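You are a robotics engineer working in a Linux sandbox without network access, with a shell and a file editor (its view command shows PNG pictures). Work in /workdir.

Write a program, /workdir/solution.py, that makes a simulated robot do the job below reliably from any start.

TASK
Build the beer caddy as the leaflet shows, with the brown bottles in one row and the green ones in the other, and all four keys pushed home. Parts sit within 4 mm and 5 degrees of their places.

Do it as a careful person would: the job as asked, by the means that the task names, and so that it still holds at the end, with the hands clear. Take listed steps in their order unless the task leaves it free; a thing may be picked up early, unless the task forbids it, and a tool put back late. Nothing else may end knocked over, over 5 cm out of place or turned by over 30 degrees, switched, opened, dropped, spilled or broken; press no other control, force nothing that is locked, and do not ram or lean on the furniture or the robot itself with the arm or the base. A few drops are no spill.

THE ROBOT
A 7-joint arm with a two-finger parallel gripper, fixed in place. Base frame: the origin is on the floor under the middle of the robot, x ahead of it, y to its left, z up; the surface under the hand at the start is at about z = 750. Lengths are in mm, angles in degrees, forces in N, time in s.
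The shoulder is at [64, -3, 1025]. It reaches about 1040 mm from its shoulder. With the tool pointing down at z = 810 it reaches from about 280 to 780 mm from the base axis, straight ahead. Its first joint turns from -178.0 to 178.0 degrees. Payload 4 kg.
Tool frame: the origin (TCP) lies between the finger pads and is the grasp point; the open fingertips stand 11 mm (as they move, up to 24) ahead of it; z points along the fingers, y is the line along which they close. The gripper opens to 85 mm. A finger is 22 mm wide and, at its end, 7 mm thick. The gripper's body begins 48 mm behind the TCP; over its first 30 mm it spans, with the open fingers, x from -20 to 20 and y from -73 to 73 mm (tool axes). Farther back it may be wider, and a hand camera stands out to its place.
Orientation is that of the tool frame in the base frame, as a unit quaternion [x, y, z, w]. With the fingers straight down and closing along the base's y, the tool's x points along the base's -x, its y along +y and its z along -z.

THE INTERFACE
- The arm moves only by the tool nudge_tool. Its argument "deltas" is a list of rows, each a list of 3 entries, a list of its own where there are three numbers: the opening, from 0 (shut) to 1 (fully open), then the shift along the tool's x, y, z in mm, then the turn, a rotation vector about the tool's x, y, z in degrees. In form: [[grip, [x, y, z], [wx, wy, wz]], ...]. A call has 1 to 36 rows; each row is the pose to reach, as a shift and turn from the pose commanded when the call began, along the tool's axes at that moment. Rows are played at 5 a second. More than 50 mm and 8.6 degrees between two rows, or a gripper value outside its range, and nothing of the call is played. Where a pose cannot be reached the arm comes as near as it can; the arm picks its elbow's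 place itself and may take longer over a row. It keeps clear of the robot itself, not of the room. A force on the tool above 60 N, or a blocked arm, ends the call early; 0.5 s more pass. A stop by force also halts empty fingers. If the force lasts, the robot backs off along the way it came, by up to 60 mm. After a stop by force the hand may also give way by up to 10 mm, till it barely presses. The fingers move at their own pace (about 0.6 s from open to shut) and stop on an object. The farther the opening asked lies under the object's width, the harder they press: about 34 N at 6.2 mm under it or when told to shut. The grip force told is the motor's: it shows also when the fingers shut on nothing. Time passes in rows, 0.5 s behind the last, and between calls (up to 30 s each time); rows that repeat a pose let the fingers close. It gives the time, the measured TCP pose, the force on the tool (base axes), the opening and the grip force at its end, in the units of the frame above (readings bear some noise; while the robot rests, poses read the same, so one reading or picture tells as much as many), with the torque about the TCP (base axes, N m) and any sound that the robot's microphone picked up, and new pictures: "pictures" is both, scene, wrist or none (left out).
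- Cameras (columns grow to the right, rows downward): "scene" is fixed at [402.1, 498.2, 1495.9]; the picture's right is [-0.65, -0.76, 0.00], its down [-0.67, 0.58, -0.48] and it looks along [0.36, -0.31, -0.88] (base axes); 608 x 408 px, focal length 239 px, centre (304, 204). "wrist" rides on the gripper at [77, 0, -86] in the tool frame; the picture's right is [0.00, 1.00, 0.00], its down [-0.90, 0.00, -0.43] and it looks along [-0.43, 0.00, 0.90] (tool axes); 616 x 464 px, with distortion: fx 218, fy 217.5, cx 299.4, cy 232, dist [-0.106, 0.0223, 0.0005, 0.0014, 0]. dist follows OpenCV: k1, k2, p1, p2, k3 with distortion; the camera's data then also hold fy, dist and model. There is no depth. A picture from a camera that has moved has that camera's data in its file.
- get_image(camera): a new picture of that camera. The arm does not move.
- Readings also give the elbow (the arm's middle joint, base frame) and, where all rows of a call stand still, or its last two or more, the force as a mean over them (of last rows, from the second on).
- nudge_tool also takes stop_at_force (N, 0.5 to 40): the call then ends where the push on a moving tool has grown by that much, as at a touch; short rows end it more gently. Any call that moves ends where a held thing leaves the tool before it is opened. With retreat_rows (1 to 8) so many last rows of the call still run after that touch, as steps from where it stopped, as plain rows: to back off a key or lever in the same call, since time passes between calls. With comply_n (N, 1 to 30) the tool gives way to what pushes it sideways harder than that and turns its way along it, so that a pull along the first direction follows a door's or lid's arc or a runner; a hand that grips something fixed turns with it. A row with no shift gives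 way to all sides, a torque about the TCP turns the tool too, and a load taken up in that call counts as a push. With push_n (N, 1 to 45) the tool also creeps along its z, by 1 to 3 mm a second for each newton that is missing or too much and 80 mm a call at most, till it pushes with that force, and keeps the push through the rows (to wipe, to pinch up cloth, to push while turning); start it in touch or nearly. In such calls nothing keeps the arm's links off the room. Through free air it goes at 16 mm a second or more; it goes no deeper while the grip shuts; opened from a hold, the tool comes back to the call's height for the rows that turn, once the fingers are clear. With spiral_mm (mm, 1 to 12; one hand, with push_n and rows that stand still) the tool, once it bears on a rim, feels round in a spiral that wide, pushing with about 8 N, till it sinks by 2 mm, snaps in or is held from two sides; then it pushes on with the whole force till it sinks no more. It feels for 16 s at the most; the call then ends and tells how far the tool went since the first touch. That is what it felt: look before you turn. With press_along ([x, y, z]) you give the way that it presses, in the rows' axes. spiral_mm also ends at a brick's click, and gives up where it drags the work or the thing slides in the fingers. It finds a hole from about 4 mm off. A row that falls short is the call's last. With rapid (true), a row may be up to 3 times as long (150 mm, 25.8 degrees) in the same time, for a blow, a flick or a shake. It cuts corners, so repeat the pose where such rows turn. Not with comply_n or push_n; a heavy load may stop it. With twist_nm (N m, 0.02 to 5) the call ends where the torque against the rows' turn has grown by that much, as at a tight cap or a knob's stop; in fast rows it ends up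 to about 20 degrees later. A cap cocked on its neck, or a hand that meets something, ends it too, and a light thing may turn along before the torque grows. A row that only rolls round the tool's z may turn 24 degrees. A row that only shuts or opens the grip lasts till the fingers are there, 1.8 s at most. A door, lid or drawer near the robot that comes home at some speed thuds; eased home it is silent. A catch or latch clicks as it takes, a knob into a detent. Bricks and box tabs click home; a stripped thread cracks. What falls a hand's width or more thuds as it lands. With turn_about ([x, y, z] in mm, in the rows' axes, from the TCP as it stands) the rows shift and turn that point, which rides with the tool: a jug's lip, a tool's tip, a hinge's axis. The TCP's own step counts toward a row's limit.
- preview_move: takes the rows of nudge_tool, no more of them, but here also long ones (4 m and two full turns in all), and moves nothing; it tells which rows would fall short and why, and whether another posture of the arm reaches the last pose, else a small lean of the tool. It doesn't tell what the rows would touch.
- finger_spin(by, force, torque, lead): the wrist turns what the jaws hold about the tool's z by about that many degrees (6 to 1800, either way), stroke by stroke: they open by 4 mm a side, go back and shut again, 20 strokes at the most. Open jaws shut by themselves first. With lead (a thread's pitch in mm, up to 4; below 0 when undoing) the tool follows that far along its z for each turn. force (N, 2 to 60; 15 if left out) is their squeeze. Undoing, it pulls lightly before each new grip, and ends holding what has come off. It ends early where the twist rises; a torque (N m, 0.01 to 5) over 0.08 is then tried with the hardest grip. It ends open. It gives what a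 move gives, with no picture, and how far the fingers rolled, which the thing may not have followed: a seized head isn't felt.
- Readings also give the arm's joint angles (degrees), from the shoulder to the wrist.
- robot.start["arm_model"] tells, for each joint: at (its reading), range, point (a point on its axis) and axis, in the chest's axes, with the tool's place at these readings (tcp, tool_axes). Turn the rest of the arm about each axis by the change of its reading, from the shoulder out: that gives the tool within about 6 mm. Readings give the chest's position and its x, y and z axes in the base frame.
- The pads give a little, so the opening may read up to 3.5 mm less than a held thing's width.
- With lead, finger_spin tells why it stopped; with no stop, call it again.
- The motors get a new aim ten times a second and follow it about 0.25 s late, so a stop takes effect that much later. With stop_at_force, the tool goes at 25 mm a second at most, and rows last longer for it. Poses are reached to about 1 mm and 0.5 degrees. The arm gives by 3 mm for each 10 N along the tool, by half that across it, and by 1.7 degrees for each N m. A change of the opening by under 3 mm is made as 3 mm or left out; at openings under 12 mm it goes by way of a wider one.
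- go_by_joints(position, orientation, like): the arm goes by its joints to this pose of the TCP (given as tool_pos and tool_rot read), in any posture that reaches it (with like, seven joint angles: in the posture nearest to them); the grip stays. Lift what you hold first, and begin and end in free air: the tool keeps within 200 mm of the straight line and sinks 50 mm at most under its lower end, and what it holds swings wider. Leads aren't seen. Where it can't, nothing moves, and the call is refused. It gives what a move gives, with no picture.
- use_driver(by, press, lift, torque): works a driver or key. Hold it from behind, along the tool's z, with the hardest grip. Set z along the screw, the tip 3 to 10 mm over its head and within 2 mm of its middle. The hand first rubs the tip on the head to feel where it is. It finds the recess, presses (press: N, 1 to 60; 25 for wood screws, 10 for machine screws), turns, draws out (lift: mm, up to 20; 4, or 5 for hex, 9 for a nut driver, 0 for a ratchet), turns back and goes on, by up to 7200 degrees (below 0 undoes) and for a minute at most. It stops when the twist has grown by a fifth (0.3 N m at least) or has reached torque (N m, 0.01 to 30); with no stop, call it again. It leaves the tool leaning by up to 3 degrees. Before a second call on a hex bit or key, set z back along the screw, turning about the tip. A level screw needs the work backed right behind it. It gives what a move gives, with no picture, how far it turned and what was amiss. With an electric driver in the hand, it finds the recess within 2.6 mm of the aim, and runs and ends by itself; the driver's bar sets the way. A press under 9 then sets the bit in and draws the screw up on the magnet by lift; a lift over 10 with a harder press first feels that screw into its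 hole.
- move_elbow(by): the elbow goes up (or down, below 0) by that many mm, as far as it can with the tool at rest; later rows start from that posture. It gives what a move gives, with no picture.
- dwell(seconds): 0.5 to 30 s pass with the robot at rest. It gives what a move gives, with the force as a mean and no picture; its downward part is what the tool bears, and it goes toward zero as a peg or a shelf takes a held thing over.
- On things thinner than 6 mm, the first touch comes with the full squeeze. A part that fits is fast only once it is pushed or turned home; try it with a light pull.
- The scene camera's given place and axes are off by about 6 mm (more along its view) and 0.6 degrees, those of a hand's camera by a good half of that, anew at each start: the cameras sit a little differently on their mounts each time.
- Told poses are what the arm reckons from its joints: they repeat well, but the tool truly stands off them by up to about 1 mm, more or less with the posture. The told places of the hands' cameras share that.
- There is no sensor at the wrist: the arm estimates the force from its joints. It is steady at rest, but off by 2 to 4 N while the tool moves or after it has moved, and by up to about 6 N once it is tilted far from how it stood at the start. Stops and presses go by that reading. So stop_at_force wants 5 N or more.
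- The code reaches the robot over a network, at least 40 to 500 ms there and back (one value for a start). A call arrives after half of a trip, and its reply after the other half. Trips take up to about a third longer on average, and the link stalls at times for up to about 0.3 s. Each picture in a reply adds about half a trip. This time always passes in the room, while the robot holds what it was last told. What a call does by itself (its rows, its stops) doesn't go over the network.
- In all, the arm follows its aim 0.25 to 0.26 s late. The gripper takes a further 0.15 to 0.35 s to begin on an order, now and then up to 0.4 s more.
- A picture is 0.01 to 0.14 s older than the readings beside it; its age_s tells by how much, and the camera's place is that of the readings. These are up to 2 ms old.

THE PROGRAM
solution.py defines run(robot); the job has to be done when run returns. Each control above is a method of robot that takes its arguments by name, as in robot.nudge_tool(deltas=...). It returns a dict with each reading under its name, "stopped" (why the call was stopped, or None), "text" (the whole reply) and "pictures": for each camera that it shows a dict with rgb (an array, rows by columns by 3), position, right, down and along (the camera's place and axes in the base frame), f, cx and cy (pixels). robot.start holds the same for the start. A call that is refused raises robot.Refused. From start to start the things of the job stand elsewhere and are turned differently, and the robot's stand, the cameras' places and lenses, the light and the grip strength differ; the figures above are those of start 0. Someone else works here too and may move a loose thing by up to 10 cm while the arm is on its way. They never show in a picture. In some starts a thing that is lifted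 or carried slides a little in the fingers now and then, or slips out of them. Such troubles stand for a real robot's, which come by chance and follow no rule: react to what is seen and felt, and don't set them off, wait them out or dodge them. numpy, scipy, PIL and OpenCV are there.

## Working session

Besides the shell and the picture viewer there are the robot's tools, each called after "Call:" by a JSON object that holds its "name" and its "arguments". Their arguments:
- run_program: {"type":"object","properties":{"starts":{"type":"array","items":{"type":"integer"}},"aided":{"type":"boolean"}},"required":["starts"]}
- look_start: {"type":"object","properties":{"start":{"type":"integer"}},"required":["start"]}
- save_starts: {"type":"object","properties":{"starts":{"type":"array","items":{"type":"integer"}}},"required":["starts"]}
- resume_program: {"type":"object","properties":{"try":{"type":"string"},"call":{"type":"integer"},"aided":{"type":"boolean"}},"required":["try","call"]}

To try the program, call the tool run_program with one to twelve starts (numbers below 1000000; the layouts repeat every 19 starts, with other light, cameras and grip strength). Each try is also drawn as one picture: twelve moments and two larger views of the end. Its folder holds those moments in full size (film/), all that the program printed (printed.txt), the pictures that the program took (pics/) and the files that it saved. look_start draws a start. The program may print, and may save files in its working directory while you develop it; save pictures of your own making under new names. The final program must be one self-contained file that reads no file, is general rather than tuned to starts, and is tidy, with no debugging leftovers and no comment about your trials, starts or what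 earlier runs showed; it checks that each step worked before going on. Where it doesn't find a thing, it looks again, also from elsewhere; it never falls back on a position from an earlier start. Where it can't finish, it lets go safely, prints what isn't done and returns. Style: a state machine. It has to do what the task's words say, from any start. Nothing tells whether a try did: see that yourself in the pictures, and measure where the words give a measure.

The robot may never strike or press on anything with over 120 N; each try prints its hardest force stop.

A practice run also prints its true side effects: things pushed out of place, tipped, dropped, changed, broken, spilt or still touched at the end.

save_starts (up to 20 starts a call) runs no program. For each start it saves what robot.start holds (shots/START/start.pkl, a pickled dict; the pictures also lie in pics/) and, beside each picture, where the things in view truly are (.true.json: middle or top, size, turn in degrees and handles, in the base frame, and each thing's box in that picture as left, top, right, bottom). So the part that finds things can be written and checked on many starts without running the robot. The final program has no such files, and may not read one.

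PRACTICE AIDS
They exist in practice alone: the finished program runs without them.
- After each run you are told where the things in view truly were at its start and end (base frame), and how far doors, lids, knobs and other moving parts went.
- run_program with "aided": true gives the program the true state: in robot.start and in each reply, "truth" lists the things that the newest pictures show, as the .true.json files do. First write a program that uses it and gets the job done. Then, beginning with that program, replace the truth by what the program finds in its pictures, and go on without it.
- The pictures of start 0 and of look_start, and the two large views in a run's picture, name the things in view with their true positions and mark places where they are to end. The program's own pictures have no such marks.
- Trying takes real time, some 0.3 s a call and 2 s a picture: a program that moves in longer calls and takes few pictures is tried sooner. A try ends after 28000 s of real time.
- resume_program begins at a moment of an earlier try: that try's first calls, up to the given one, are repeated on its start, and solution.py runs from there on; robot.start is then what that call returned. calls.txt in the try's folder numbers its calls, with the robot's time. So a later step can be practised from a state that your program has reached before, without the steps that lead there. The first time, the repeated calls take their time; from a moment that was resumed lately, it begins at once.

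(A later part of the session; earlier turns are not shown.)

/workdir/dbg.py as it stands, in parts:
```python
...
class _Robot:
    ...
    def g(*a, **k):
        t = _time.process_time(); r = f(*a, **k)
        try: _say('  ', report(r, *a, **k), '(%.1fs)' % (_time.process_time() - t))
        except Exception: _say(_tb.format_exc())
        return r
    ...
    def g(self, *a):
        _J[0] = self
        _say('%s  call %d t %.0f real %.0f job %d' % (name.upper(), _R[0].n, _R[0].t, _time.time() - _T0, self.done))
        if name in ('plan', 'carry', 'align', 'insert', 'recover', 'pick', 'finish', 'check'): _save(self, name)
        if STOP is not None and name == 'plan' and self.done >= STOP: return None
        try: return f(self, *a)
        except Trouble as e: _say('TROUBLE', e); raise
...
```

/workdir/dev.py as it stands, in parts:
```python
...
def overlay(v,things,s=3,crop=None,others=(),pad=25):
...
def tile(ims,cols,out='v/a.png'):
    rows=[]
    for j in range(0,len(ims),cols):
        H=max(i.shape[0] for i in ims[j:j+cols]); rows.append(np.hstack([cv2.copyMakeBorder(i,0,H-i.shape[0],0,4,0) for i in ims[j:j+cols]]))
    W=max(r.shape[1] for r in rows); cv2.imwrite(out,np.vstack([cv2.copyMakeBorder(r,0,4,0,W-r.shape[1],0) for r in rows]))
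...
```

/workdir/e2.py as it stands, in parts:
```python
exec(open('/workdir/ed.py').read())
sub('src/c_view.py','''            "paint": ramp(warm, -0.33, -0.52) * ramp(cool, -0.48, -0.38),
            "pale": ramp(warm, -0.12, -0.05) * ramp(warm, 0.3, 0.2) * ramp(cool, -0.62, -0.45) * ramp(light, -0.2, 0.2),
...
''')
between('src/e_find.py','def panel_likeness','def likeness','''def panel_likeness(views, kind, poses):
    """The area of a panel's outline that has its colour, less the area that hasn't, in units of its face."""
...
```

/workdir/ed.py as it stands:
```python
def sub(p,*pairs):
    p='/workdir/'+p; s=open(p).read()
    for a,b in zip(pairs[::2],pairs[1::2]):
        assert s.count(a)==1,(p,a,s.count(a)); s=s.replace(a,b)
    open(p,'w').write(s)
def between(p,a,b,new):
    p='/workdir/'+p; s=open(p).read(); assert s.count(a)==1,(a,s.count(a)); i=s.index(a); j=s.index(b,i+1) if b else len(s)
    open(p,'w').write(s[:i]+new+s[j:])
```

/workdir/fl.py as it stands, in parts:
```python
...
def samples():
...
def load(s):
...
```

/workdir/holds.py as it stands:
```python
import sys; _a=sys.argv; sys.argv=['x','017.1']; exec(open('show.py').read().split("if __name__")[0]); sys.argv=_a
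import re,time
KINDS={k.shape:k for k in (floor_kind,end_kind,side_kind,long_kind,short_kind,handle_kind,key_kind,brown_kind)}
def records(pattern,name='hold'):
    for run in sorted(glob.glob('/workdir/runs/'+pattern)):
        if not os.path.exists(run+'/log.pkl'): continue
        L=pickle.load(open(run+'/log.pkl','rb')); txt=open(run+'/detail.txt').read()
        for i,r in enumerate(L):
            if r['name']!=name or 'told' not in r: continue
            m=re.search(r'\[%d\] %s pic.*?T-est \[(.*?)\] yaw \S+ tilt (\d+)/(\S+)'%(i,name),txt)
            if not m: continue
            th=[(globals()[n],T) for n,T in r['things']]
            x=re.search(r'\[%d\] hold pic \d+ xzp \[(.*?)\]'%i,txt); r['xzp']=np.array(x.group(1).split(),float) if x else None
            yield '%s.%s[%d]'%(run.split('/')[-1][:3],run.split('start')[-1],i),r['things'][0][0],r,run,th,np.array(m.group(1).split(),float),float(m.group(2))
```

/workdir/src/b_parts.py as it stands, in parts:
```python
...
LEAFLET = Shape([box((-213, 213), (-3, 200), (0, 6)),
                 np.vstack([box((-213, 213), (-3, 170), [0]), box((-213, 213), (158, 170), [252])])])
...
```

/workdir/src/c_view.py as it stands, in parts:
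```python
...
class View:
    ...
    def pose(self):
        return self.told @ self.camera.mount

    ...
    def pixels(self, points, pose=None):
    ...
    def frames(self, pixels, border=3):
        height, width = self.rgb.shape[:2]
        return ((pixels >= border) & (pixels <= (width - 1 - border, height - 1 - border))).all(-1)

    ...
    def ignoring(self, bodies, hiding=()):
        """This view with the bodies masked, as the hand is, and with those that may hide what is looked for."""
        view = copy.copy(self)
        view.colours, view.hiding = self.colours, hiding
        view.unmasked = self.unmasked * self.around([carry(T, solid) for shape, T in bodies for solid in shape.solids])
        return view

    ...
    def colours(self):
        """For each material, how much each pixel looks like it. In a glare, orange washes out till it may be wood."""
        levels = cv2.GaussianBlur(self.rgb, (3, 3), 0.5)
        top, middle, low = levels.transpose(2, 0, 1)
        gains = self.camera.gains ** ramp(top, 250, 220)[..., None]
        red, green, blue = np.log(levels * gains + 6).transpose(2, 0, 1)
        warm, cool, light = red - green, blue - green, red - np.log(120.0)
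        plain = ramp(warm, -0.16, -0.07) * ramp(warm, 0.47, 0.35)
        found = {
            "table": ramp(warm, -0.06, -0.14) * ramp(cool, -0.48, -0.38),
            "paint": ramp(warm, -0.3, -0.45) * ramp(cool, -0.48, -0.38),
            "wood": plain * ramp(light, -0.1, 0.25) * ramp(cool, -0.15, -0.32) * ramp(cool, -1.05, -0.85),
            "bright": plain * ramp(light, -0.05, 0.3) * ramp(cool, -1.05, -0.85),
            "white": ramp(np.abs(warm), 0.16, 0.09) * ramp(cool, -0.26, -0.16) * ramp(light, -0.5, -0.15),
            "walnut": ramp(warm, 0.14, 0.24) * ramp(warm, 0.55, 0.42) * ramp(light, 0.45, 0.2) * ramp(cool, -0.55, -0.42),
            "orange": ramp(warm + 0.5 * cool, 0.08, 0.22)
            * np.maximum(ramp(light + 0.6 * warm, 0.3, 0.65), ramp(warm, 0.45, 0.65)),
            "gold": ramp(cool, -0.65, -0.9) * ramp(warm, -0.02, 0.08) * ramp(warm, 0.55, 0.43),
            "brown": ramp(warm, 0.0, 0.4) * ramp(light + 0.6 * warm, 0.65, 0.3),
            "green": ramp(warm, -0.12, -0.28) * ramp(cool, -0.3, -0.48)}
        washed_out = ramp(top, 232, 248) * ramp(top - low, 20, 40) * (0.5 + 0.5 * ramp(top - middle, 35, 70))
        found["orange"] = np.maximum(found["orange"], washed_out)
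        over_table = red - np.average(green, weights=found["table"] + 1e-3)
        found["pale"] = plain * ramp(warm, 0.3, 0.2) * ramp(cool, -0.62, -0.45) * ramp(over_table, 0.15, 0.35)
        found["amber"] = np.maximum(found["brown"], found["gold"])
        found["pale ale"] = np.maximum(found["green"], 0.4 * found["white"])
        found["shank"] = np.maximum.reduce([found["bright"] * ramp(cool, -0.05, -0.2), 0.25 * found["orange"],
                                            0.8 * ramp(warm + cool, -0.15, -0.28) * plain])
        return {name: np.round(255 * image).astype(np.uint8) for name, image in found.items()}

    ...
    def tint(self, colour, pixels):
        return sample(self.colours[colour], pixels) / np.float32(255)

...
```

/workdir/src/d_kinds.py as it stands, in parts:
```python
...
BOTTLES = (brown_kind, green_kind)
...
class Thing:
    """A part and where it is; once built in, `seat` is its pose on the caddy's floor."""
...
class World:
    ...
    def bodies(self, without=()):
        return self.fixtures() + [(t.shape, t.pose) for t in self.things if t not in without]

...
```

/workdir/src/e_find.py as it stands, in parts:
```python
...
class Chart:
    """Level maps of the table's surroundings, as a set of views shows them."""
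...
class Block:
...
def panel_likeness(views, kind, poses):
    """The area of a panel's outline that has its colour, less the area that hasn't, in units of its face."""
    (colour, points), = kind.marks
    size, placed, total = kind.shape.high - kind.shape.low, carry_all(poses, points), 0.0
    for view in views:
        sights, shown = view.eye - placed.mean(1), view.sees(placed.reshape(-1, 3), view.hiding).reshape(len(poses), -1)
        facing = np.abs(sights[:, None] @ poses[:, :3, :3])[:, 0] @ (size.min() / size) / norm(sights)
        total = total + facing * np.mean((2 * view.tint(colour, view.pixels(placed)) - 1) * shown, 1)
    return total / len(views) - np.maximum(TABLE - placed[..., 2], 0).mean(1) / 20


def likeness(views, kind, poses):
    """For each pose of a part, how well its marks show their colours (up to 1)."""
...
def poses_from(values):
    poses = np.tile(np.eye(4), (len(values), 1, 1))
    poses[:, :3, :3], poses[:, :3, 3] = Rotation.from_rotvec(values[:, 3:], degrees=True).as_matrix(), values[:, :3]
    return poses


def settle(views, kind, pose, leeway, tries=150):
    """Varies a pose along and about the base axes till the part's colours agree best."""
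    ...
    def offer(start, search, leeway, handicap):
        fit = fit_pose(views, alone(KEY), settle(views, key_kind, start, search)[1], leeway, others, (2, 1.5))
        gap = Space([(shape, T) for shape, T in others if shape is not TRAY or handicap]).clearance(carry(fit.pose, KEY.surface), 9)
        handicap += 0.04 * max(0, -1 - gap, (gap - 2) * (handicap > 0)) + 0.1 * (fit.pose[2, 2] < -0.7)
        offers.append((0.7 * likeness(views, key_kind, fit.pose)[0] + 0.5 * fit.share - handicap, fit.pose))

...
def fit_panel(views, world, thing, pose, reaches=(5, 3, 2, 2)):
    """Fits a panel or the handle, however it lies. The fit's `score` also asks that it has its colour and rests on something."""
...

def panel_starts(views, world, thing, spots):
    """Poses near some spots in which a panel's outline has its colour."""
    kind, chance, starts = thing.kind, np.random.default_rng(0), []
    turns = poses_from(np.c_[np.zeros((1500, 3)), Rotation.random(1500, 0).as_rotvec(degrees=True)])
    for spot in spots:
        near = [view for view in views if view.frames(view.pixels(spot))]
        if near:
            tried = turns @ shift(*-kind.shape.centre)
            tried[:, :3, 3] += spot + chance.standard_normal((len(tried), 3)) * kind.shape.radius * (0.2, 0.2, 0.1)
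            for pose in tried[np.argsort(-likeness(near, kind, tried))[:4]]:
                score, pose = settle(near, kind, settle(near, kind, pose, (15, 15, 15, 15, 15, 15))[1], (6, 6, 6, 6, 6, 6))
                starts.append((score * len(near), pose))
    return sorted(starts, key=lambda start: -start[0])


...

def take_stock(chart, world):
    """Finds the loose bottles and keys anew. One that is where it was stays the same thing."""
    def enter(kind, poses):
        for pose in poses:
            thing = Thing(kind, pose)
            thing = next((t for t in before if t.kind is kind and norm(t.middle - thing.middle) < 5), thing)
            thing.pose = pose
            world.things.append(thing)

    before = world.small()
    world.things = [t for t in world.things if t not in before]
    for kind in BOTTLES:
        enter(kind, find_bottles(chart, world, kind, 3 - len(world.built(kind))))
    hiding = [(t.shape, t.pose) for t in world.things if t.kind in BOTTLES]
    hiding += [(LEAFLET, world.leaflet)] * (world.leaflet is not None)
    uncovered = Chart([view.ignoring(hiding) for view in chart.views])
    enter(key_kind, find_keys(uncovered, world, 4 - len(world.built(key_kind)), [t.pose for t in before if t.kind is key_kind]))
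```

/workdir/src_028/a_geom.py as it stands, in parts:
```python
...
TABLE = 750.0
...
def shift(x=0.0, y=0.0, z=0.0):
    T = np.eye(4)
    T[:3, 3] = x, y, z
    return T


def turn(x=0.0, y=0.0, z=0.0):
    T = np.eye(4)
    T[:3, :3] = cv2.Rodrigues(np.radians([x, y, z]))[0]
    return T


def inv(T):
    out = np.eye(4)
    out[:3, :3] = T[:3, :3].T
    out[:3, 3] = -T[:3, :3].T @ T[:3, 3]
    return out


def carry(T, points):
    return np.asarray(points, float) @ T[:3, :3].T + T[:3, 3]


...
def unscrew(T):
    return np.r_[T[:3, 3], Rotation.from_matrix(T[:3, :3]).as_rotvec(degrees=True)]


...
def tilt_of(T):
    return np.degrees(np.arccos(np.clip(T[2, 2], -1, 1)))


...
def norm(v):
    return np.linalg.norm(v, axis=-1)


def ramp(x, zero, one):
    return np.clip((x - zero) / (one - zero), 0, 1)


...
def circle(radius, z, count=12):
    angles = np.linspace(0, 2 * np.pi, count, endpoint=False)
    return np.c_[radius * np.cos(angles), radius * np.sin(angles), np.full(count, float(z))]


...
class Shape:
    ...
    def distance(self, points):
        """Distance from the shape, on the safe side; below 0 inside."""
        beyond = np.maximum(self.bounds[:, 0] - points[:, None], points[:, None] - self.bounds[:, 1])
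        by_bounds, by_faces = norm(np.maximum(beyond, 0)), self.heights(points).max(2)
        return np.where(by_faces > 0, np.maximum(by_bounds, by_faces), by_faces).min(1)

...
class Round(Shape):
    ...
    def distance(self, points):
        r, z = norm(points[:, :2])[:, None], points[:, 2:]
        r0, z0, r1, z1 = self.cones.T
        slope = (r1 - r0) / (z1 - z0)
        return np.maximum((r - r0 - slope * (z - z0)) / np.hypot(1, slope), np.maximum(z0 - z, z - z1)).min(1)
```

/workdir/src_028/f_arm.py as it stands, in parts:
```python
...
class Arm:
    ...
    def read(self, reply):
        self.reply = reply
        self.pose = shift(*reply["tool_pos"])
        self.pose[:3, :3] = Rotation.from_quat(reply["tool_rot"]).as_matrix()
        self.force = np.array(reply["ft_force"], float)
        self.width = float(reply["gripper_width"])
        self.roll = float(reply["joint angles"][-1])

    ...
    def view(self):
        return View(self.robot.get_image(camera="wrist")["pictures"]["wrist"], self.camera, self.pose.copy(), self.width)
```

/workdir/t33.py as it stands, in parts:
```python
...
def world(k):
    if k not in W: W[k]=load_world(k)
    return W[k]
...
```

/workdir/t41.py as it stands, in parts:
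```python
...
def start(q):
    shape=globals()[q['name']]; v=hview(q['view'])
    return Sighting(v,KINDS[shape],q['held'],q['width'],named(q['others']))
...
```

```bash
cd /workdir && export OMP_NUM_THREADS=1 OPENBLAS_NUM_THREADS=1 && cat > t57.py <<'E'
# ground-truth poses of the fallen panels, from the told centre and all views
exec(open('fl.py').read())
S=samples(); part=int(sys.argv[1]); out={}
runs=sorted({s[0] for s in S})[part::2]
for k,s in enumerate(S):
    if s[0] not in runs: continue
    vs,w,th,c=load(s); kind=th.kind
    for j in out:
        if S[j][0]==s[0]: w.things.append(Thing(KINDS[globals()[S[j][3]['things'][0][0]]],out[j]))
    near=[v for v in vs if v.frames(v.pixels(c))]; hid=[(t.shape,t.pose) for t in w.things if t is not th]
    uv=[v.ignoring([],hid) for v in near]
    R=poses_from(np.c_[np.tile(c,(3000,1)),Rotation.random(3000,1).as_rotvec(degrees=True)])@shift(*-kind.shape.centre)
    home=[shift(*(c-th.middle))@th.pose@shift(*kind.shape.centre)@turn(z=y)@turn(x=r)@shift(*-kind.shape.centre) for r in (0,15,-15,35,-35) for y in (0,5,-5)]
    st=[settle(uv,kind,T,(0,0,0,10,10,10))[1] for T in R[np.argsort(-likeness(uv,kind,R))[:4]]]
    pv=shift(*kind.shape.centre)
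    st=[T@pv@turn(x=r)@inv(pv) for T in st for r in ((0,45,90,135) if kind is handle_kind else (0,180))]+home
    fits=[fit_panel(near,w,th,T) for T in st]; fits=[fit_panel(near,w,th,f.pose,(3,2,2)) for f in sorted(fits,key=lambda f:-f.score)[:4]]
    f=max(fits,key=lambda f:f.score-0.1*norm(carry(f.pose,kind.shape.centre)-c)); out[k]=f.pose
    print(k,kind.name[:5],'score %.2f sh %.2f n %d gap %.1f err %.1f tilt %.0f/%s'%(f.score,f.share,f.count,f.gap,norm(carry(f.pose,kind.shape.centre)-c),tilt_of(f.pose),s[3]['truth']['tilt']),'up',np.round(f.pose[2,:3],2),flush=True)
pickle.dump(out,open('gt%d.pkl'%part,'wb'))
E
(python3 t57.py 0 > o1.txt 2>&1 &  python3 t57.py 1 > o2.txt 2>&1; wait); sort -n o1.txt o2.txt | tr -d "'"
```

```text
0 side score 1.37 sh 0.90 n 713 gap -2.3 err 1.2 tilt 13/0 up [-0.01  0.23  0.97]
1 side score 1.89 sh 0.89 n 1354 gap 0.2 err 1.4 tilt 90/0 up [-0.    1.   -0.01]
2 end score 2.07 sh 0.80 n 2190 gap 0.3 err 1.5 tilt 106/106 up [-0.68 -0.68 -0.28]
3 end score 0.74 sh 0.57 n 1279 gap -5.9 err 1.2 tilt 91/91 up [-0.06 -1.   -0.02]
4 handl score 1.91 sh 0.78 n 1981 gap -1.4 err 1.2 tilt 147/33 up [-0.    0.55 -0.84]
5 short score 1.71 sh 0.84 n 1318 gap 0.5 err 0.7 tilt 77/76 up [-0.2  -0.95  0.23]
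6 short score 1.66 sh 0.91 n 1017 gap -0.4 err 0.7 tilt 63/64 up [ 0.   -0.89  0.45]
7 long  score 2.01 sh 0.88 n 1592 gap -0.4 err 1.0 tilt 90/90 up [ 0.   -1.   -0.01]
8 short score 1.45 sh 0.90 n 803 gap -0.8 err 1.8 tilt 100/99 up [ 0.   -0.99 -0.17]
9 short score 1.70 sh 0.91 n 1094 gap -3.0 err 1.5 tilt 99/99 up [ 0.18 -0.97 -0.16]
10 handl score 2.24 sh 0.85 n 2150 gap -0.8 err 1.0 tilt 29/28 up [-0.   -0.49  0.87]
11 side score 1.65 sh 0.75 n 1719 gap -0.7 err 0.6 tilt 110/109 up [-0.   -0.94 -0.34]
12 handl score 2.06 sh 0.82 n 2009 gap -0.4 err 0.9 tilt 89/90 up [ 0.   -1.    0.03]
13 long  score 1.46 sh 0.71 n 1612 gap 0.3 err 0.6 tilt 89/89 up [-0.13  0.99  0.02]
14 short score 1.30 sh 0.75 n 1054 gap 0.2 err 1.0 tilt 0/0 up [ 0.01 -0.    1.  ]
15 short score 1.14 sh 0.80 n 686 gap -2.2 err 1.0 tilt 91/90 up [ 0.01  1.   -0.02]
16 side score 1.86 sh 0.83 n 1575 gap -0.5 err 1.2 tilt 16/15 up [0.   0.27 0.96]
17 end score 3.18 sh 0.89 n 3846 gap -0.2 err 1.1 tilt 96/96 up [ 0.28  0.95 -0.11]
18 end score 0.68 sh 0.51 n 2049 gap -1.8 err 0.8 tilt 99/99 up [ 0.51  0.84 -0.16]
19 handl score 2.45 sh 0.89 n 2255 gap -0.4 err 1.2 tilt 15/13 up [ 0.03 -0.25  0.97]
20 side score 1.60 sh 0.77 n 1463 gap -0.3 err 0.5 tilt 0/0 up [ 0.   -0.01  1.  ]
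21 side score 0.95 sh 0.65 n 958 gap -0.7 err 0.8 tilt 50/50 up [0.   0.76 0.65]
22 handl score 1.95 sh 0.79 n 2001 gap -0.3 err 1.1 tilt 138/41 up [-0.07 -0.66 -0.74]
23 side score 1.99 sh 0.86 n 1691 gap -2.9 err 0.8 tilt 65/65 up [0.   0.9  0.43]
24 side score 2.14 sh 0.84 n 2001 gap -0.9 err 0.6 tilt 91/90 up [-0.    1.   -0.01]
25 handl score 2.18 sh 0.84 n 2133 gap -1.5 err 1.0 tilt 28/26 up [0.   0.46 0.89]
26 long  score 1.32 sh 0.78 n 967 gap -0.3 err 0.6 tilt 16/17 up [-0.    0.27  0.96]
27 side score 1.81 sh 0.90 n 1210 gap 0.2 err 1.2 tilt 90/90 up [0.   1.   0.01]
```

```bash
cd /workdir && export OMP_NUM_THREADS=1 OPENBLAS_NUM_THREADS=1 && cat >> fl.py <<'E'
GT={**pickle.load(open('/workdir/gt0.pkl','rb')),**pickle.load(open('/workdir/gt1.pkl','rb'))}
def loadk(S,k):
    vs,w,th,c=load(S[k])
    for j in range(k):
        if S[j][0]==S[k][0]: w.things.append(Thing(KINDS[globals()[S[j][3]['things'][0][0]]],GT[j]))
    return vs,w,th,GT[k]
def off(th,T,G):
    C=th.shape.corners; return norm(carry(T,C)[:,None]-carry(G,C)).min(1).max()
E
cat > e3.py <<'E'
exec(open('/workdir/ed.py').read())
sub('src/e_find.py','np.mean((2 * view.tint(colour, view.pixels(placed)) - 1) * shown, 1)','np.mean((1.5 * view.tint(colour, view.pixels(placed)) - 0.5) * shown, 1)')
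between('src/e_find.py','def panel_starts','def take_stock','''def panel_starts(views, thing, spots):
    """Poses in which a panel's outline has its colour: near some spots, and near its last pose."""
    kind, chance, starts = thing.kind, np.random.default_rng(0), []
    centred, count = shift(*-kind.shape.centre), 1500
    groups = [(thing.middle, thing.pose @ inv(centred) @ poses_from(chance.normal(0, (20, 25, 8, 25, 3, 6), (count, 6))))]
    for spot in spots:
        places = spot + chance.normal(0, (0.2, 0.2, 0.1), (count, 3)) * kind.shape.radius
        groups.append((spot, poses_from(np.c_[places, Rotation.random(count, 0).as_rotvec(degrees=True)])))
    for spot, middles in groups:
        near, tried = [view for view in views if view.frames(view.pixels(spot))], middles @ centred
        for pose in tried[np.argsort(-likeness(near, kind, tried))[:3]] if near else ():
            pose = settle(near, kind, settle(near, kind, pose, [10] * 6, 100)[1], [4] * 6, 100)[1]
            starts.append((likeness(views, kind, pose)[0], pose))
    return [pose for _, pose in sorted(starts, key=lambda start: -start[0])]


def find_panel(views, world, thing):
    """The best fit of a loose panel or of the handle, wherever it has come to lie."""
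    def best_of(poses):
        return max((fit_panel(views, world, thing, pose) for pose in poses), key=lambda fit: fit.score)

    kind, colour = thing.kind, thing.kind.marks[0][0]
    alike = [t for t in world.things if t.kind.marks[:1] and t.kind.marks[0][0] == colour or t.kind in BOTTLES + (floor_kind,)]
    masked = [(t.shape, t.pose) for t in alike if t is not thing] + [(LEAFLET, world.leaflet)] * (world.leaflet is not None)
    uncovered = [view.ignoring(masked, [(t.shape, t.pose) for t in world.things if t not in alike]) for view in views]
    chart, offers, spots = Chart(uncovered, cell=5.0), [], []
    for z in TABLE + np.arange(10, 100, 20):
        peaks = chart.peaks([(colour, z, 1.0, np.vstack([circle(8, 0), circle(20, 0)]))], count=4, apart=80)
        offers += [(score, np.array([x, y, z])) for score, x, y, _ in peaks]
    for _, spot in sorted(offers, key=lambda offer: -offer[0]):
        if len(spots) < 3 and world.table.distance(spot[None])[0] < 0 and all(norm(spot - other) > 70 for other in spots):
            spots.append(spot)
    starts, pivot = [], shift(*kind.shape.centre)
    for pose in panel_starts(uncovered, thing, spots):
        if len(starts) < 5 and all(norm(carry(pose, kind.shape.corners)[:, None] - carry(T, kind.shape.corners)).min(1).max() > 8 for T in starts):
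            starts.append(pose)
    best = best_of(pose @ pivot @ turn(x=roll) @ inv(pivot) for pose in starts
                   for roll in ((0, 45, 90, 135) if kind is handle_kind else (0, 180)))
    first = best
    best = best_of(best.pose @ shift(x=x) for x in range(-36, 37, 6))
    find_panel.info = spots, starts, first
    return best


''')
E
python3 e3.py; cat > t56.py <<'E'
exec(open('fl.py').read())
S=samples(); ks=[int(a) for a in sys.argv[2:]] or range(len(S)); ims=[]; mode=sys.argv[1]
for k in ks:
    vs,w,th,G=loadk(S,k); t0=time.time(); use=vs[:8] if mode=='s' else vs; c=carry(G,th.shape.centre)
    f=find_panel(use,w,th); spots,starts,first=find_panel.info; t1=time.time()-t0; g=fit_panel(use,w,th,G)
    print(k,th.kind.name[:5],'spots',[int(norm(s-c)) for s in spots],'starts',[int(off(th,T,G)) for T in starts],'first %.2f:%.0f last %.2f:%.0f'%(first.score,off(th,first.pose,G),f.score,off(th,f.pose,G)),'sh %.2f n %d gap %.1f | true %.2f sh %.2f %.0fs'%(f.share,f.count,f.gap,g.score,g.share,t1),flush=True)
E
(python3 t56.py s $(seq 0 2 27) > o1.txt 2>&1 &  python3 t56.py s $(seq 1 2 27) > o2.txt 2>&1; wait); sort -n o1.txt o2.txt | tr -d "'"
```

```text
0 side spots [51, 248, 104] starts [21, 5, 21, 96, 358] first 1.34:0 last 1.43:1 sh 0.91 n 763 gap -2.4 | true 1.38 sh 0.91 15s
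1 side spots [98, 96, 22] starts [27, 14, 25, 47, 47] first 1.87:0 last 1.89:0 sh 0.89 n 1354 gap 0.2 | true 1.89 sh 0.89 13s
2 end spots [97, 95, 7] starts [146, 96, 180, 139, 119] first -0.47:119 last -0.30:103 sh 0.32 n 255 gap -5.6 | true 1.20 sh 0.76 8s
3 end spots [264, 200, 126] starts [192, 255, 188, 204, 210] first -0.64:192 last -0.55:182 sh 0.28 n 579 gap -0.8 | true 0.14 sh 0.46 16s
4 handl spots [82, 18] starts [26, 11, 13, 28, 23] first 1.53:1 last 1.53:0 sh 0.76 n 1381 gap -1.1 | true 1.52 sh 0.76 19s
5 short spots [31, 45, 72] starts [4, 7, 30, 16, 33] first 1.40:1 last 1.39:0 sh 0.85 n 852 gap 0.6 | true 1.39 sh 0.85 25s
6 short spots [46, 84, 42] starts [8, 3, 23, 27, 34] first 1.30:1 last 1.30:1 sh 0.94 n 585 gap -0.6 | true 1.30 sh 0.94 28s
7 long  spots [68, 73, 80] starts [7, 14, 22, 36, 36] first 1.14:8 last 1.14:8 sh 0.81 n 669 gap -1.2 | true 1.54 sh 0.90 22s
8 short spots [85, 42, 59] starts [6, 16, 34, 41, 33] first 1.11:4 last 1.09:4 sh 0.94 n 461 gap -4.7 | true 1.07 sh 0.93 20s
9 short spots [35, 76, 99] starts [5, 30, 14, 89, 67] first 1.15:1 last 1.14:0 sh 0.89 n 526 gap -2.7 | true 1.13 sh 0.89 20s
10 handl spots [90, 65, 65] starts [14, 12, 37, 35, 65] first 1.74:0 last 1.76:0 sh 0.83 n 1405 gap -0.8 | true 1.75 sh 0.83 49s
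11 side spots [25, 96, 95] starts [29, 22, 20, 46, 46] first 1.16:2 last 1.16:2 sh 0.72 n 964 gap -0.5 | true 1.15 sh 0.72 16s
12 handl spots [90, 3, 102] starts [14, 19, 96, 130, 78] first 1.29:6 last 1.30:6 sh 0.76 n 1016 gap -1.3 | true 1.28 sh 0.74 31s
13 long  spots [57, 54, 314] starts [6, 21, 41, 36, 113] first 1.27:3 last 1.33:3 sh 0.77 n 1008 gap -0.2 | true 1.26 sh 0.76 17s
14 short spots [192, 26, 260] starts [34, 34, 9, 9, 215] first 0.74:7 last 0.86:7 sh 0.71 n 575 gap -1.1 | true 0.91 sh 0.72 16s
15 short spots [94, 74] starts [194, 192, 179, 178, 170] first -0.19:199 last -0.16:199 sh 0.34 n 229 gap 3.0 | true 0.85 sh 0.76 15s
16 side spots [99, 55, 128] starts [28, 43, 51, 157, 140] first 0.35:51 last 0.38:72 sh 0.53 n 597 gap -3.7 | true 1.39 sh 0.85 13s
17 end spots [118, 18, 123] starts [8, 19, 95, 128, 65] first 2.49:0 last 2.49:0 sh 0.88 n 2424 gap -1.8 | true 2.49 sh 0.88 16s
18 end spots [81, 38, 49] starts [18, 11, 35, 53, 35] first 2.23:6 last 2.24:6 sh 0.87 n 2018 gap 0.3 | true 2.24 sh 0.87 13s
19 handl spots [5, 87, 115] starts [35, 31, 17, 23, 33] first 1.44:13 last 1.84:0 sh 0.87 n 1379 gap -0.5 | true 1.83 sh 0.87 24s
20 side spots [109, 62, 47] starts [27, 28, 49, 51, 73] first 1.31:22 last 1.33:22 sh 0.80 n 946 gap -2.6 | true 1.17 sh 0.77 16s
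21 side spots [61, 59, 202] starts [158, 212, 126, 144, 142] first 0.26:165 last 1.75:187 sh 0.85 n 1345 gap -0.1 | true 0.58 sh 0.61 18s
22 handl spots [89, 46, 678] starts [40, 33, 55, 54, 46] first -0.20:36 last 0.43:48 sh 0.51 n 874 gap -2.9 | true 1.69 sh 0.81 37s
23 side spots [92, 92, 28] starts [13, 37, 37, 52, 64] first 1.48:1 last 1.49:1 sh 0.86 n 972 gap -3.0 | true 1.47 sh 0.85 17s
24 side spots [92, 95, 30] starts [6, 31, 40, 49, 56] first 1.42:1 last 1.42:1 sh 0.77 n 1167 gap -1.2 | true 1.42 sh 0.77 27s
25 handl spots [119, 20, 115] starts [34, 16, 27, 30, 25] first 1.71:0 last 1.71:0 sh 0.81 n 1428 gap -1.5 | true 1.75 sh 0.82 43s
26 long  spots [218, 215, 141] starts [177, 117, 115, 145, 219] first 0.24:214 last 0.37:214 sh 0.67 n 183 gap -4.0 | true 0.89 sh 0.77 22s
27 side spots [72, 90, 82] starts [31, 11, 24, 39, 33] first 1.81:0 last 1.80:0 sh 0.90 n 1208 gap 0.2 | true 1.80 sh 0.90 22s
```

```bash
cd /workdir && export OMP_NUM_THREADS=1 OPENBLAS_NUM_THREADS=1 && cat > e4.py <<'E'
exec(open('/workdir/ed.py').read())
sub('src/c_view.py','"walnut": ramp(warm, 0.14, 0.24) * ramp(warm, 0.55, 0.42) *','"walnut": ramp(warm, 0.19, 0.29) * ramp(warm, 0.8, 0.65) *')
sub('src/e_find.py','''    first = best
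''','''    if best.share < 0.78:
        best = best_of([best.pose] + [thing.pose @ shift(y=y) @ turn(x=lean) for y in range(-36, 37, 8) for lean in (0, 20, -20)])
    first = best
''')
E
python3 e4.py; K="0 2 4 7 10 12 14 15 16 19 20 22 25 26";  (python3 t56.py s $K > o1.txt 2>&1 &  python3 t56.py a $K > o2.txt 2>&1; wait); cat o1.txt o2.txt | tr -d "'"
```

```text
0 side spots [51, 248, 104] starts [21, 5, 21, 96, 358] first 1.34:0 last 1.43:1 sh 0.91 n 763 gap -2.4 | true 1.38 sh 0.91 15s
2 end spots [97, 95, 7] starts [146, 96, 180, 139, 119] first 1.25:182 last 1.26:182 sh 0.82 n 780 gap -1.1 | true 1.20 sh 0.76 17s
4 handl spots [8, 82] starts [26, 11, 27, 11, 22] first 1.52:0 last 1.54:0 sh 0.77 n 1385 gap -1.1 | true 1.52 sh 0.76 29s
7 long  spots [68, 73, 80] starts [7, 14, 22, 36, 36] first 1.14:8 last 1.14:8 sh 0.81 n 669 gap -1.2 | true 1.54 sh 0.90 21s
10 handl spots [90, 65] starts [10, 17, 32, 30, 32] first 1.09:9 last 1.10:9 sh 0.68 n 1100 gap -0.3 | true 1.75 sh 0.83 40s
12 handl spots [81, 849] starts [12, 14, 13, 17, 27] first 0.96:15 last 1.31:6 sh 0.76 n 1025 gap -1.3 | true 1.28 sh 0.74 29s
14 short spots [192, 26, 260] starts [34, 34, 9, 9, 215] first 0.91:2 last 0.91:2 sh 0.72 n 612 gap 1.3 | true 0.91 sh 0.72 22s
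15 short spots [94, 74] starts [194, 192, 179, 178, 170] first 0.08:120 last 0.03:118 sh 0.41 n 201 gap -1.5 | true 0.85 sh 0.76 21s
16 side spots [99, 55, 128] starts [28, 43, 51, 157, 140] first 0.93:61 last 0.90:61 sh 0.68 n 739 gap -0.6 | true 1.39 sh 0.85 20s
19 handl spots [5, 96, 81] starts [33, 16, 57, 38, 25] first 1.81:0 last 1.82:0 sh 0.87 n 1350 gap -0.4 | true 1.83 sh 0.87 23s
20 side spots [109, 62, 47] starts [27, 28, 49, 51, 73] first 1.31:22 last 1.33:22 sh 0.80 n 946 gap -2.6 | true 1.17 sh 0.77 18s
22 handl spots [64, 678, 918] starts [30, 33, 38, 30, 79] first 1.58:2 last 1.69:1 sh 0.81 n 1432 gap -0.2 | true 1.69 sh 0.81 29s
25 handl spots [114, 27, 105] starts [29, 31, 16, 18, 29] first 1.71:0 last 1.71:0 sh 0.81 n 1428 gap -1.5 | true 1.75 sh 0.82 38s
26 long  spots [218, 215, 141] starts [177, 117, 115, 145, 219] first 0.90:2 last 0.90:1 sh 0.78 n 489 gap -2.5 | true 0.89 sh 0.77 28s
0 side spots [51, 248, 104] starts [21, 5, 21, 96, 358] first 1.34:0 last 1.43:1 sh 0.91 n 763 gap -2.4 | true 1.38 sh 0.91 15s
2 end spots [110, 40, 63] starts [7, 67, 78, 118, 109] first 2.06:0 last 2.07:0 sh 0.80 n 2190 gap 0.3 | true 2.07 sh 0.80 19s
4 handl spots [8, 87] starts [10, 26, 13, 24, 52] first 1.97:0 last 1.98:0 sh 0.79 n 2083 gap -1.5 | true 1.97 sh 0.79 31s
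7 long  spots [73, 14, 84] starts [7, 36, 18, 36, 28] first 2.02:0 last 2.01:0 sh 0.88 n 1593 gap -0.4 | true 2.01 sh 0.88 30s
10 handl spots [90, 60] starts [13, 37, 35, 78, 82] first 2.23:0 last 2.24:0 sh 0.85 n 2154 gap -0.8 | true 2.24 sh 0.85 39s
12 handl spots [92, 8, 849] starts [12, 12, 20, 16, 42] first 1.67:13 last 2.03:0 sh 0.82 n 1986 gap -0.4 | true 2.06 sh 0.82 57s
14 short spots [201, 26, 53] starts [34, 7, 33, 35, 221] first 1.30:0 last 1.30:0 sh 0.75 n 1054 gap 0.2 | true 1.30 sh 0.75 35s
15 short spots [87] starts [174, 175, 170, 58, 49] first 0.18:70 last 0.29:67 sh 0.62 n 140 gap -2.8 | true 1.15 sh 0.80 17s
16 side spots [99, 48, 48] starts [28, 30, 27, 36, 36] first 0.75:60 last 0.80:60 sh 0.57 n 1319 gap -1.9 | true 1.85 sh 0.83 30s
19 handl spots [5, 96, 81] starts [33, 16, 57, 31, 21] first 2.41:0 last 2.41:0 sh 0.88 n 2248 gap -0.4 | true 2.44 sh 0.88 42s
20 side spots [104, 76, 235] starts [19, 26, 58, 55, 75] first 1.10:22 last 1.10:22 sh 0.65 n 1304 gap -2.9 | true 1.59 sh 0.77 38s
22 handl spots [64, 678, 913] starts [28, 31, 27, 26, 14] first 1.95:0 last 1.95:0 sh 0.79 n 2001 gap -0.3 | true 1.95 sh 0.79 43s
25 handl spots [114, 10, 105] starts [30, 16, 29, 29, 12] first 2.18:0 last 2.18:0 sh 0.84 n 2134 gap -1.6 | true 2.18 sh 0.84 60s
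26 long  spots [214, 171, 218] starts [169, 209, 183, 117, 214] first 1.32:0 last 1.32:0 sh 0.78 n 966 gap -0.3 | true 1.32 sh 0.78 48s
```

```bash
cd /workdir && export OMP_NUM_THREADS=1 OPENBLAS_NUM_THREADS=1 && cat > e5.py <<'E'
exec(open('/workdir/ed.py').read())
between('src/e_find.py','    best = best_of(pose @ pivot','def take_stock','''    rolls = [pivot @ turn(x=roll) @ inv(pivot) for roll in ((0, 45, 90, 135) if kind is handle_kind else (0, 180))]
    best = best_of(pose @ roll for pose in starts for roll in rolls)
    if best.share < 0.78:
        best = best_of([best.pose] + [thing.pose @ shift(y=y) @ turn(x=lean) for y in range(-36, 37, 8) for lean in (0, 20, -20)])
    first = best
    changes = (rolls + [shift(x=side * x) for x in range(6, 43, 6) for side in (1, -1)] + [shift(z=z) for z in (8, -8)]
               + [pivot @ turn(x=lean) @ inv(pivot) for lean in (12, -12)])
    for _ in range(3):
        before, best = best.score, best_of(best.pose @ change for change in changes)
        if best.score < before + 0.05:
            break
    find_panel.info = spots, starts, first
    return best


''')
E
python3 e5.py; K="7 10 12 16 20";  (python3 t56.py s $K > o1.txt 2>&1 &  python3 t56.py a 16 20 21 > o2.txt 2>&1; wait); cat o1.txt o2.txt | tr -d "'"
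cat > t58.py <<'E'
exec(open('fl.py').read())
S=samples(); ims=[]
for k in map(int,sys.argv[1:]):
    vs,w,th,G=loadk(S,k); f=find_panel(vs,w,th); c=carry(G,th.shape.centre); print(k,unscrew(inv(G)@f.pose),unscrew(inv(G)@th.pose))
    for T in (f.pose,G):
        for v in vs[8:11]: ims.append(overlay(v,[(th.shape,T)],2,others=w.bodies([th]),pad=12))
tile(ims,6)
E
python3 t58.py 16 20
```

```text
7 long  spots [68, 73, 80] starts [7, 14, 22, 36, 36] first 1.14:8 last 1.54:1 sh 0.90 n 888 gap -0.3 | true 1.54 sh 0.90 29s
10 handl spots [90, 65] starts [10, 17, 32, 30, 32] first 1.09:9 last 1.76:0 sh 0.84 n 1408 gap -0.8 | true 1.75 sh 0.83 55s
12 handl spots [81, 849] starts [12, 14, 13, 17, 27] first 0.96:15 last 1.63:0 sh 0.83 n 1225 gap -0.1 | true 1.28 sh 0.74 41s
16 side spots [99, 55, 128] starts [28, 43, 51, 157, 140] first 0.93:61 last 0.90:61 sh 0.68 n 739 gap -0.6 | true 1.39 sh 0.85 18s
20 side spots [109, 62, 47] starts [27, 28, 49, 51, 73] first 1.31:22 last 1.33:22 sh 0.80 n 946 gap -2.6 | true 1.17 sh 0.77 16s
16 side spots [99, 48, 48] starts [28, 30, 27, 36, 36] first 0.75:60 last 0.93:61 sh 0.60 n 1401 gap -2.9 | true 1.85 sh 0.83 43s
20 side spots [104, 76, 235] starts [19, 26, 58, 55, 75] first 1.10:22 last 1.10:22 sh 0.65 n 1304 gap -2.9 | true 1.59 sh 0.77 50s
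21 side spots [57, 209, 131] starts [196, 197, 197, 161, 160] first 0.64:198 last 2.20:187 sh 0.84 n 2190 gap -4.4 | true 0.95 sh 0.65 48s
16 [-59.08  -6.57   5.33  -0.77  -3.14 178.86] [-58.79  16.79  -5.91  -0.25  24.22 177.07]
20 [ -0.29 -21.32   2.51 -15.63   0.22   0.13] [ 28.08 -23.98  -0.06   0.35   0.06  -1.1 ]
```

View /workdir/v/a.png

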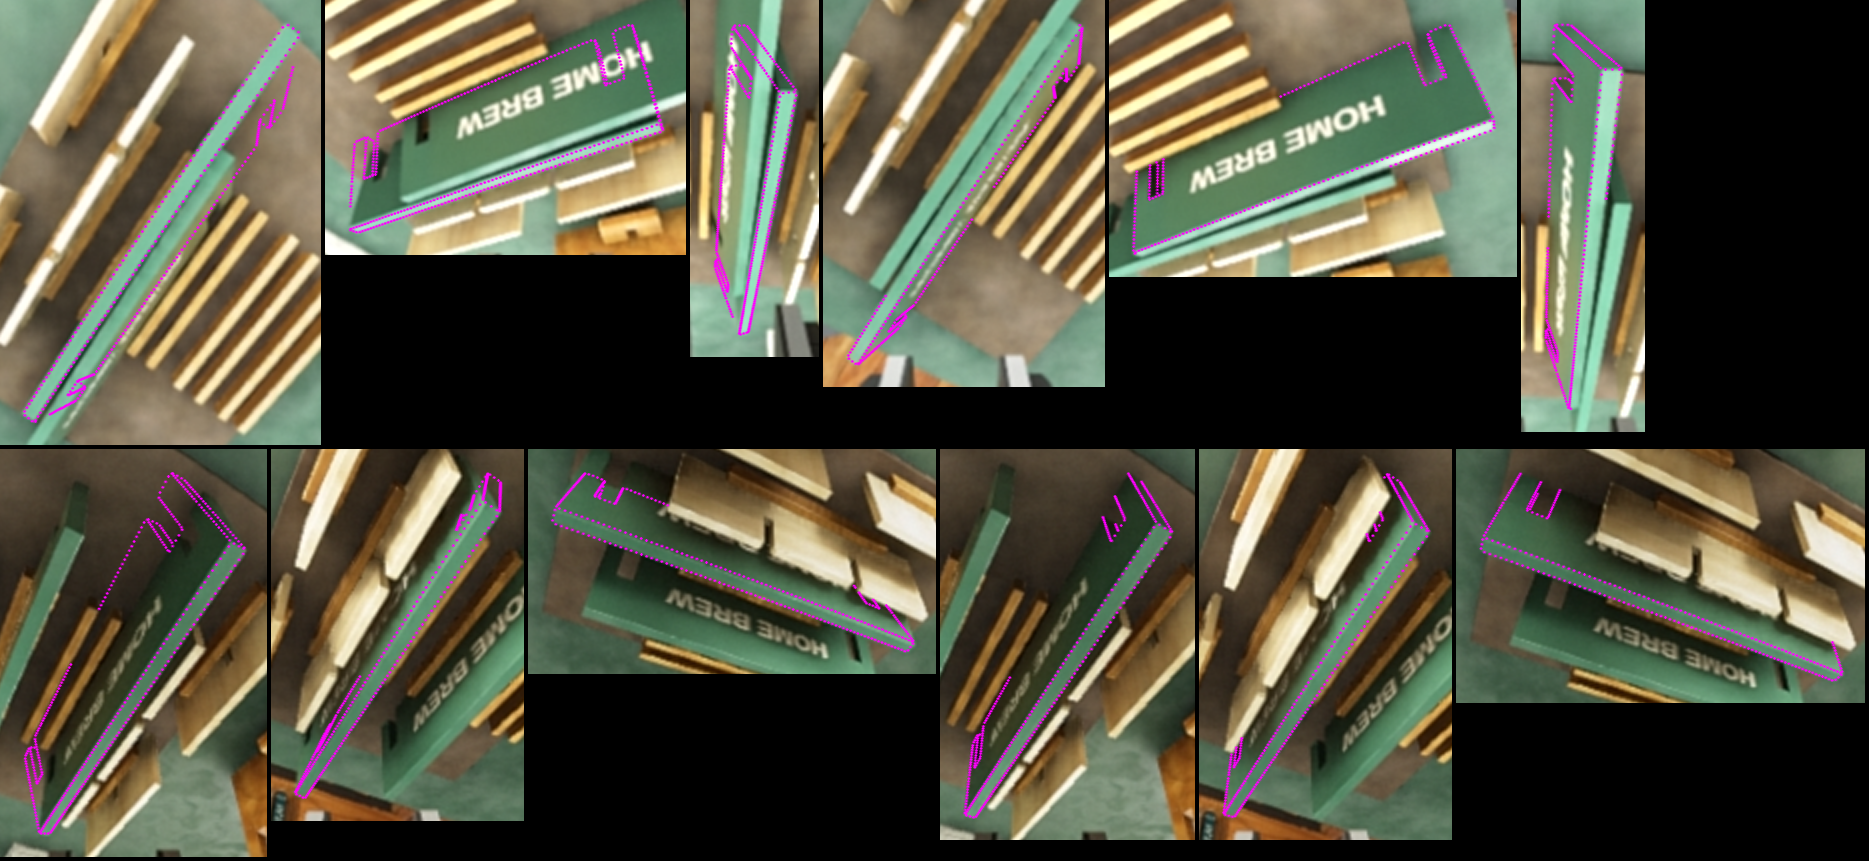

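```bash
cd /workdir && export OMP_NUM_THREADS=1 OPENBLAS_NUM_THREADS=1 && cat > e6.py <<'E'
exec(open('/workdir/ed.py').read())
sub('src/e_find.py','''               + [pivot @ turn(x=lean) @ inv(pivot) for lean in (12, -12)])''','''               + [shift(z=z) @ turn(x=lean) @ shift(z=-z) for z in (0, kind.shape.high[2]) for lean in (8, -8, 16, -16)])''',
'fit_panel(views, world, thing, pose) for pose in poses','fit_panel(uncovered, world, thing, pose) for pose in poses')
E
python3 e6.py;  (python3 t56.py s $(seq 0 2 27) > o1.txt 2>&1 &  python3 t56.py s $(seq 1 2 27) > o2.txt 2>&1; wait); sort -n o1.txt o2.txt | tr -d "'" | sed 's/spots.*first/first/'
```

```text
0 side first 1.35:4 last 1.29:4 sh 0.86 n 722 gap -1.8 | true 1.38 sh 0.91 19s
1 side first 1.81:1 last 1.80:0 sh 0.91 n 1192 gap 0.4 | true 1.89 sh 0.89 15s
2 end first 0.50:216 last 0.48:213 sh 0.58 n 506 gap -4.0 | true 1.20 sh 0.76 22s
3 end first -0.09:272 last -0.00:278 sh 0.40 n 492 gap -1.7 | true 0.14 sh 0.46 33s
4 handl first 1.55:0 last 1.56:0 sh 0.78 n 1356 gap -1.2 | true 1.52 sh 0.76 32s
5 short first 1.40:1 last 1.48:3 sh 0.88 n 874 gap 0.0 | true 1.39 sh 0.85 29s
6 short first 1.20:0 last 1.22:1 sh 0.94 n 518 gap -0.6 | true 1.30 sh 0.94 28s
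7 long  first 1.05:8 last 1.49:1 sh 0.92 n 788 gap -0.4 | true 1.54 sh 0.90 25s
8 short first 1.09:4 last 1.09:1 sh 0.94 n 434 gap -2.2 | true 1.07 sh 0.93 22s
9 short first 1.05:1 last 1.09:2 sh 0.92 n 446 gap -0.6 | true 1.13 sh 0.89 19s
10 handl first 1.12:9 last 1.71:0 sh 0.84 n 1320 gap -0.9 | true 1.75 sh 0.83 53s
11 side first 1.14:2 last 1.15:2 sh 0.72 n 952 gap -0.7 | true 1.15 sh 0.72 30s
12 handl first 0.94:15 last 1.38:8 sh 0.80 n 1000 gap -2.3 | true 1.28 sh 0.74 41s
13 long  first 1.26:3 last 1.33:3 sh 0.78 n 1009 gap -0.2 | true 1.26 sh 0.76 28s
14 short first 0.94:2 last 0.94:2 sh 0.75 n 587 gap 1.2 | true 0.91 sh 0.72 19s
15 short first 0.08:120 last 0.05:115 sh 0.42 n 244 gap -1.4 | true 0.85 sh 0.76 21s
16 side first 0.33:65 last 0.89:70 sh 0.96 n 284 gap -1.6 | true 1.39 sh 0.85 19s
17 end first 2.34:0 last 2.35:0 sh 0.88 n 2171 gap -1.8 | true 2.49 sh 0.88 16s
18 end first 2.20:6 last 2.20:6 sh 0.87 n 1951 gap 0.3 | true 2.24 sh 0.87 15s
19 handl first 1.71:0 last 1.72:0 sh 0.87 n 1202 gap -0.5 | true 1.83 sh 0.87 24s
20 side first 1.25:23 last 1.23:22 sh 0.84 n 734 gap -3.7 | true 1.17 sh 0.77 15s
21 side first 0.38:172 last 1.62:187 sh 0.86 n 1118 gap -0.0 | true 0.58 sh 0.61 22s
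22 handl first 1.54:2 last 1.67:1 sh 0.83 n 1312 gap -0.2 | true 1.69 sh 0.81 32s
23 side first 1.20:1 last 1.22:1 sh 0.82 n 745 gap -2.9 | true 1.47 sh 0.85 17s
24 side first 1.42:1 last 1.43:1 sh 0.77 n 1174 gap -1.2 | true 1.42 sh 0.77 22s
25 handl first 1.65:0 last 1.66:0 sh 0.81 n 1349 gap -1.5 | true 1.75 sh 0.82 38s
26 long  first 0.45:1 last 0.48:30 sh 0.76 n 168 gap -2.1 | true 0.89 sh 0.77 19s
27 side first 1.81:0 last 1.82:0 sh 0.91 n 1213 gap 0.1 | true 1.80 sh 0.90 15s
```

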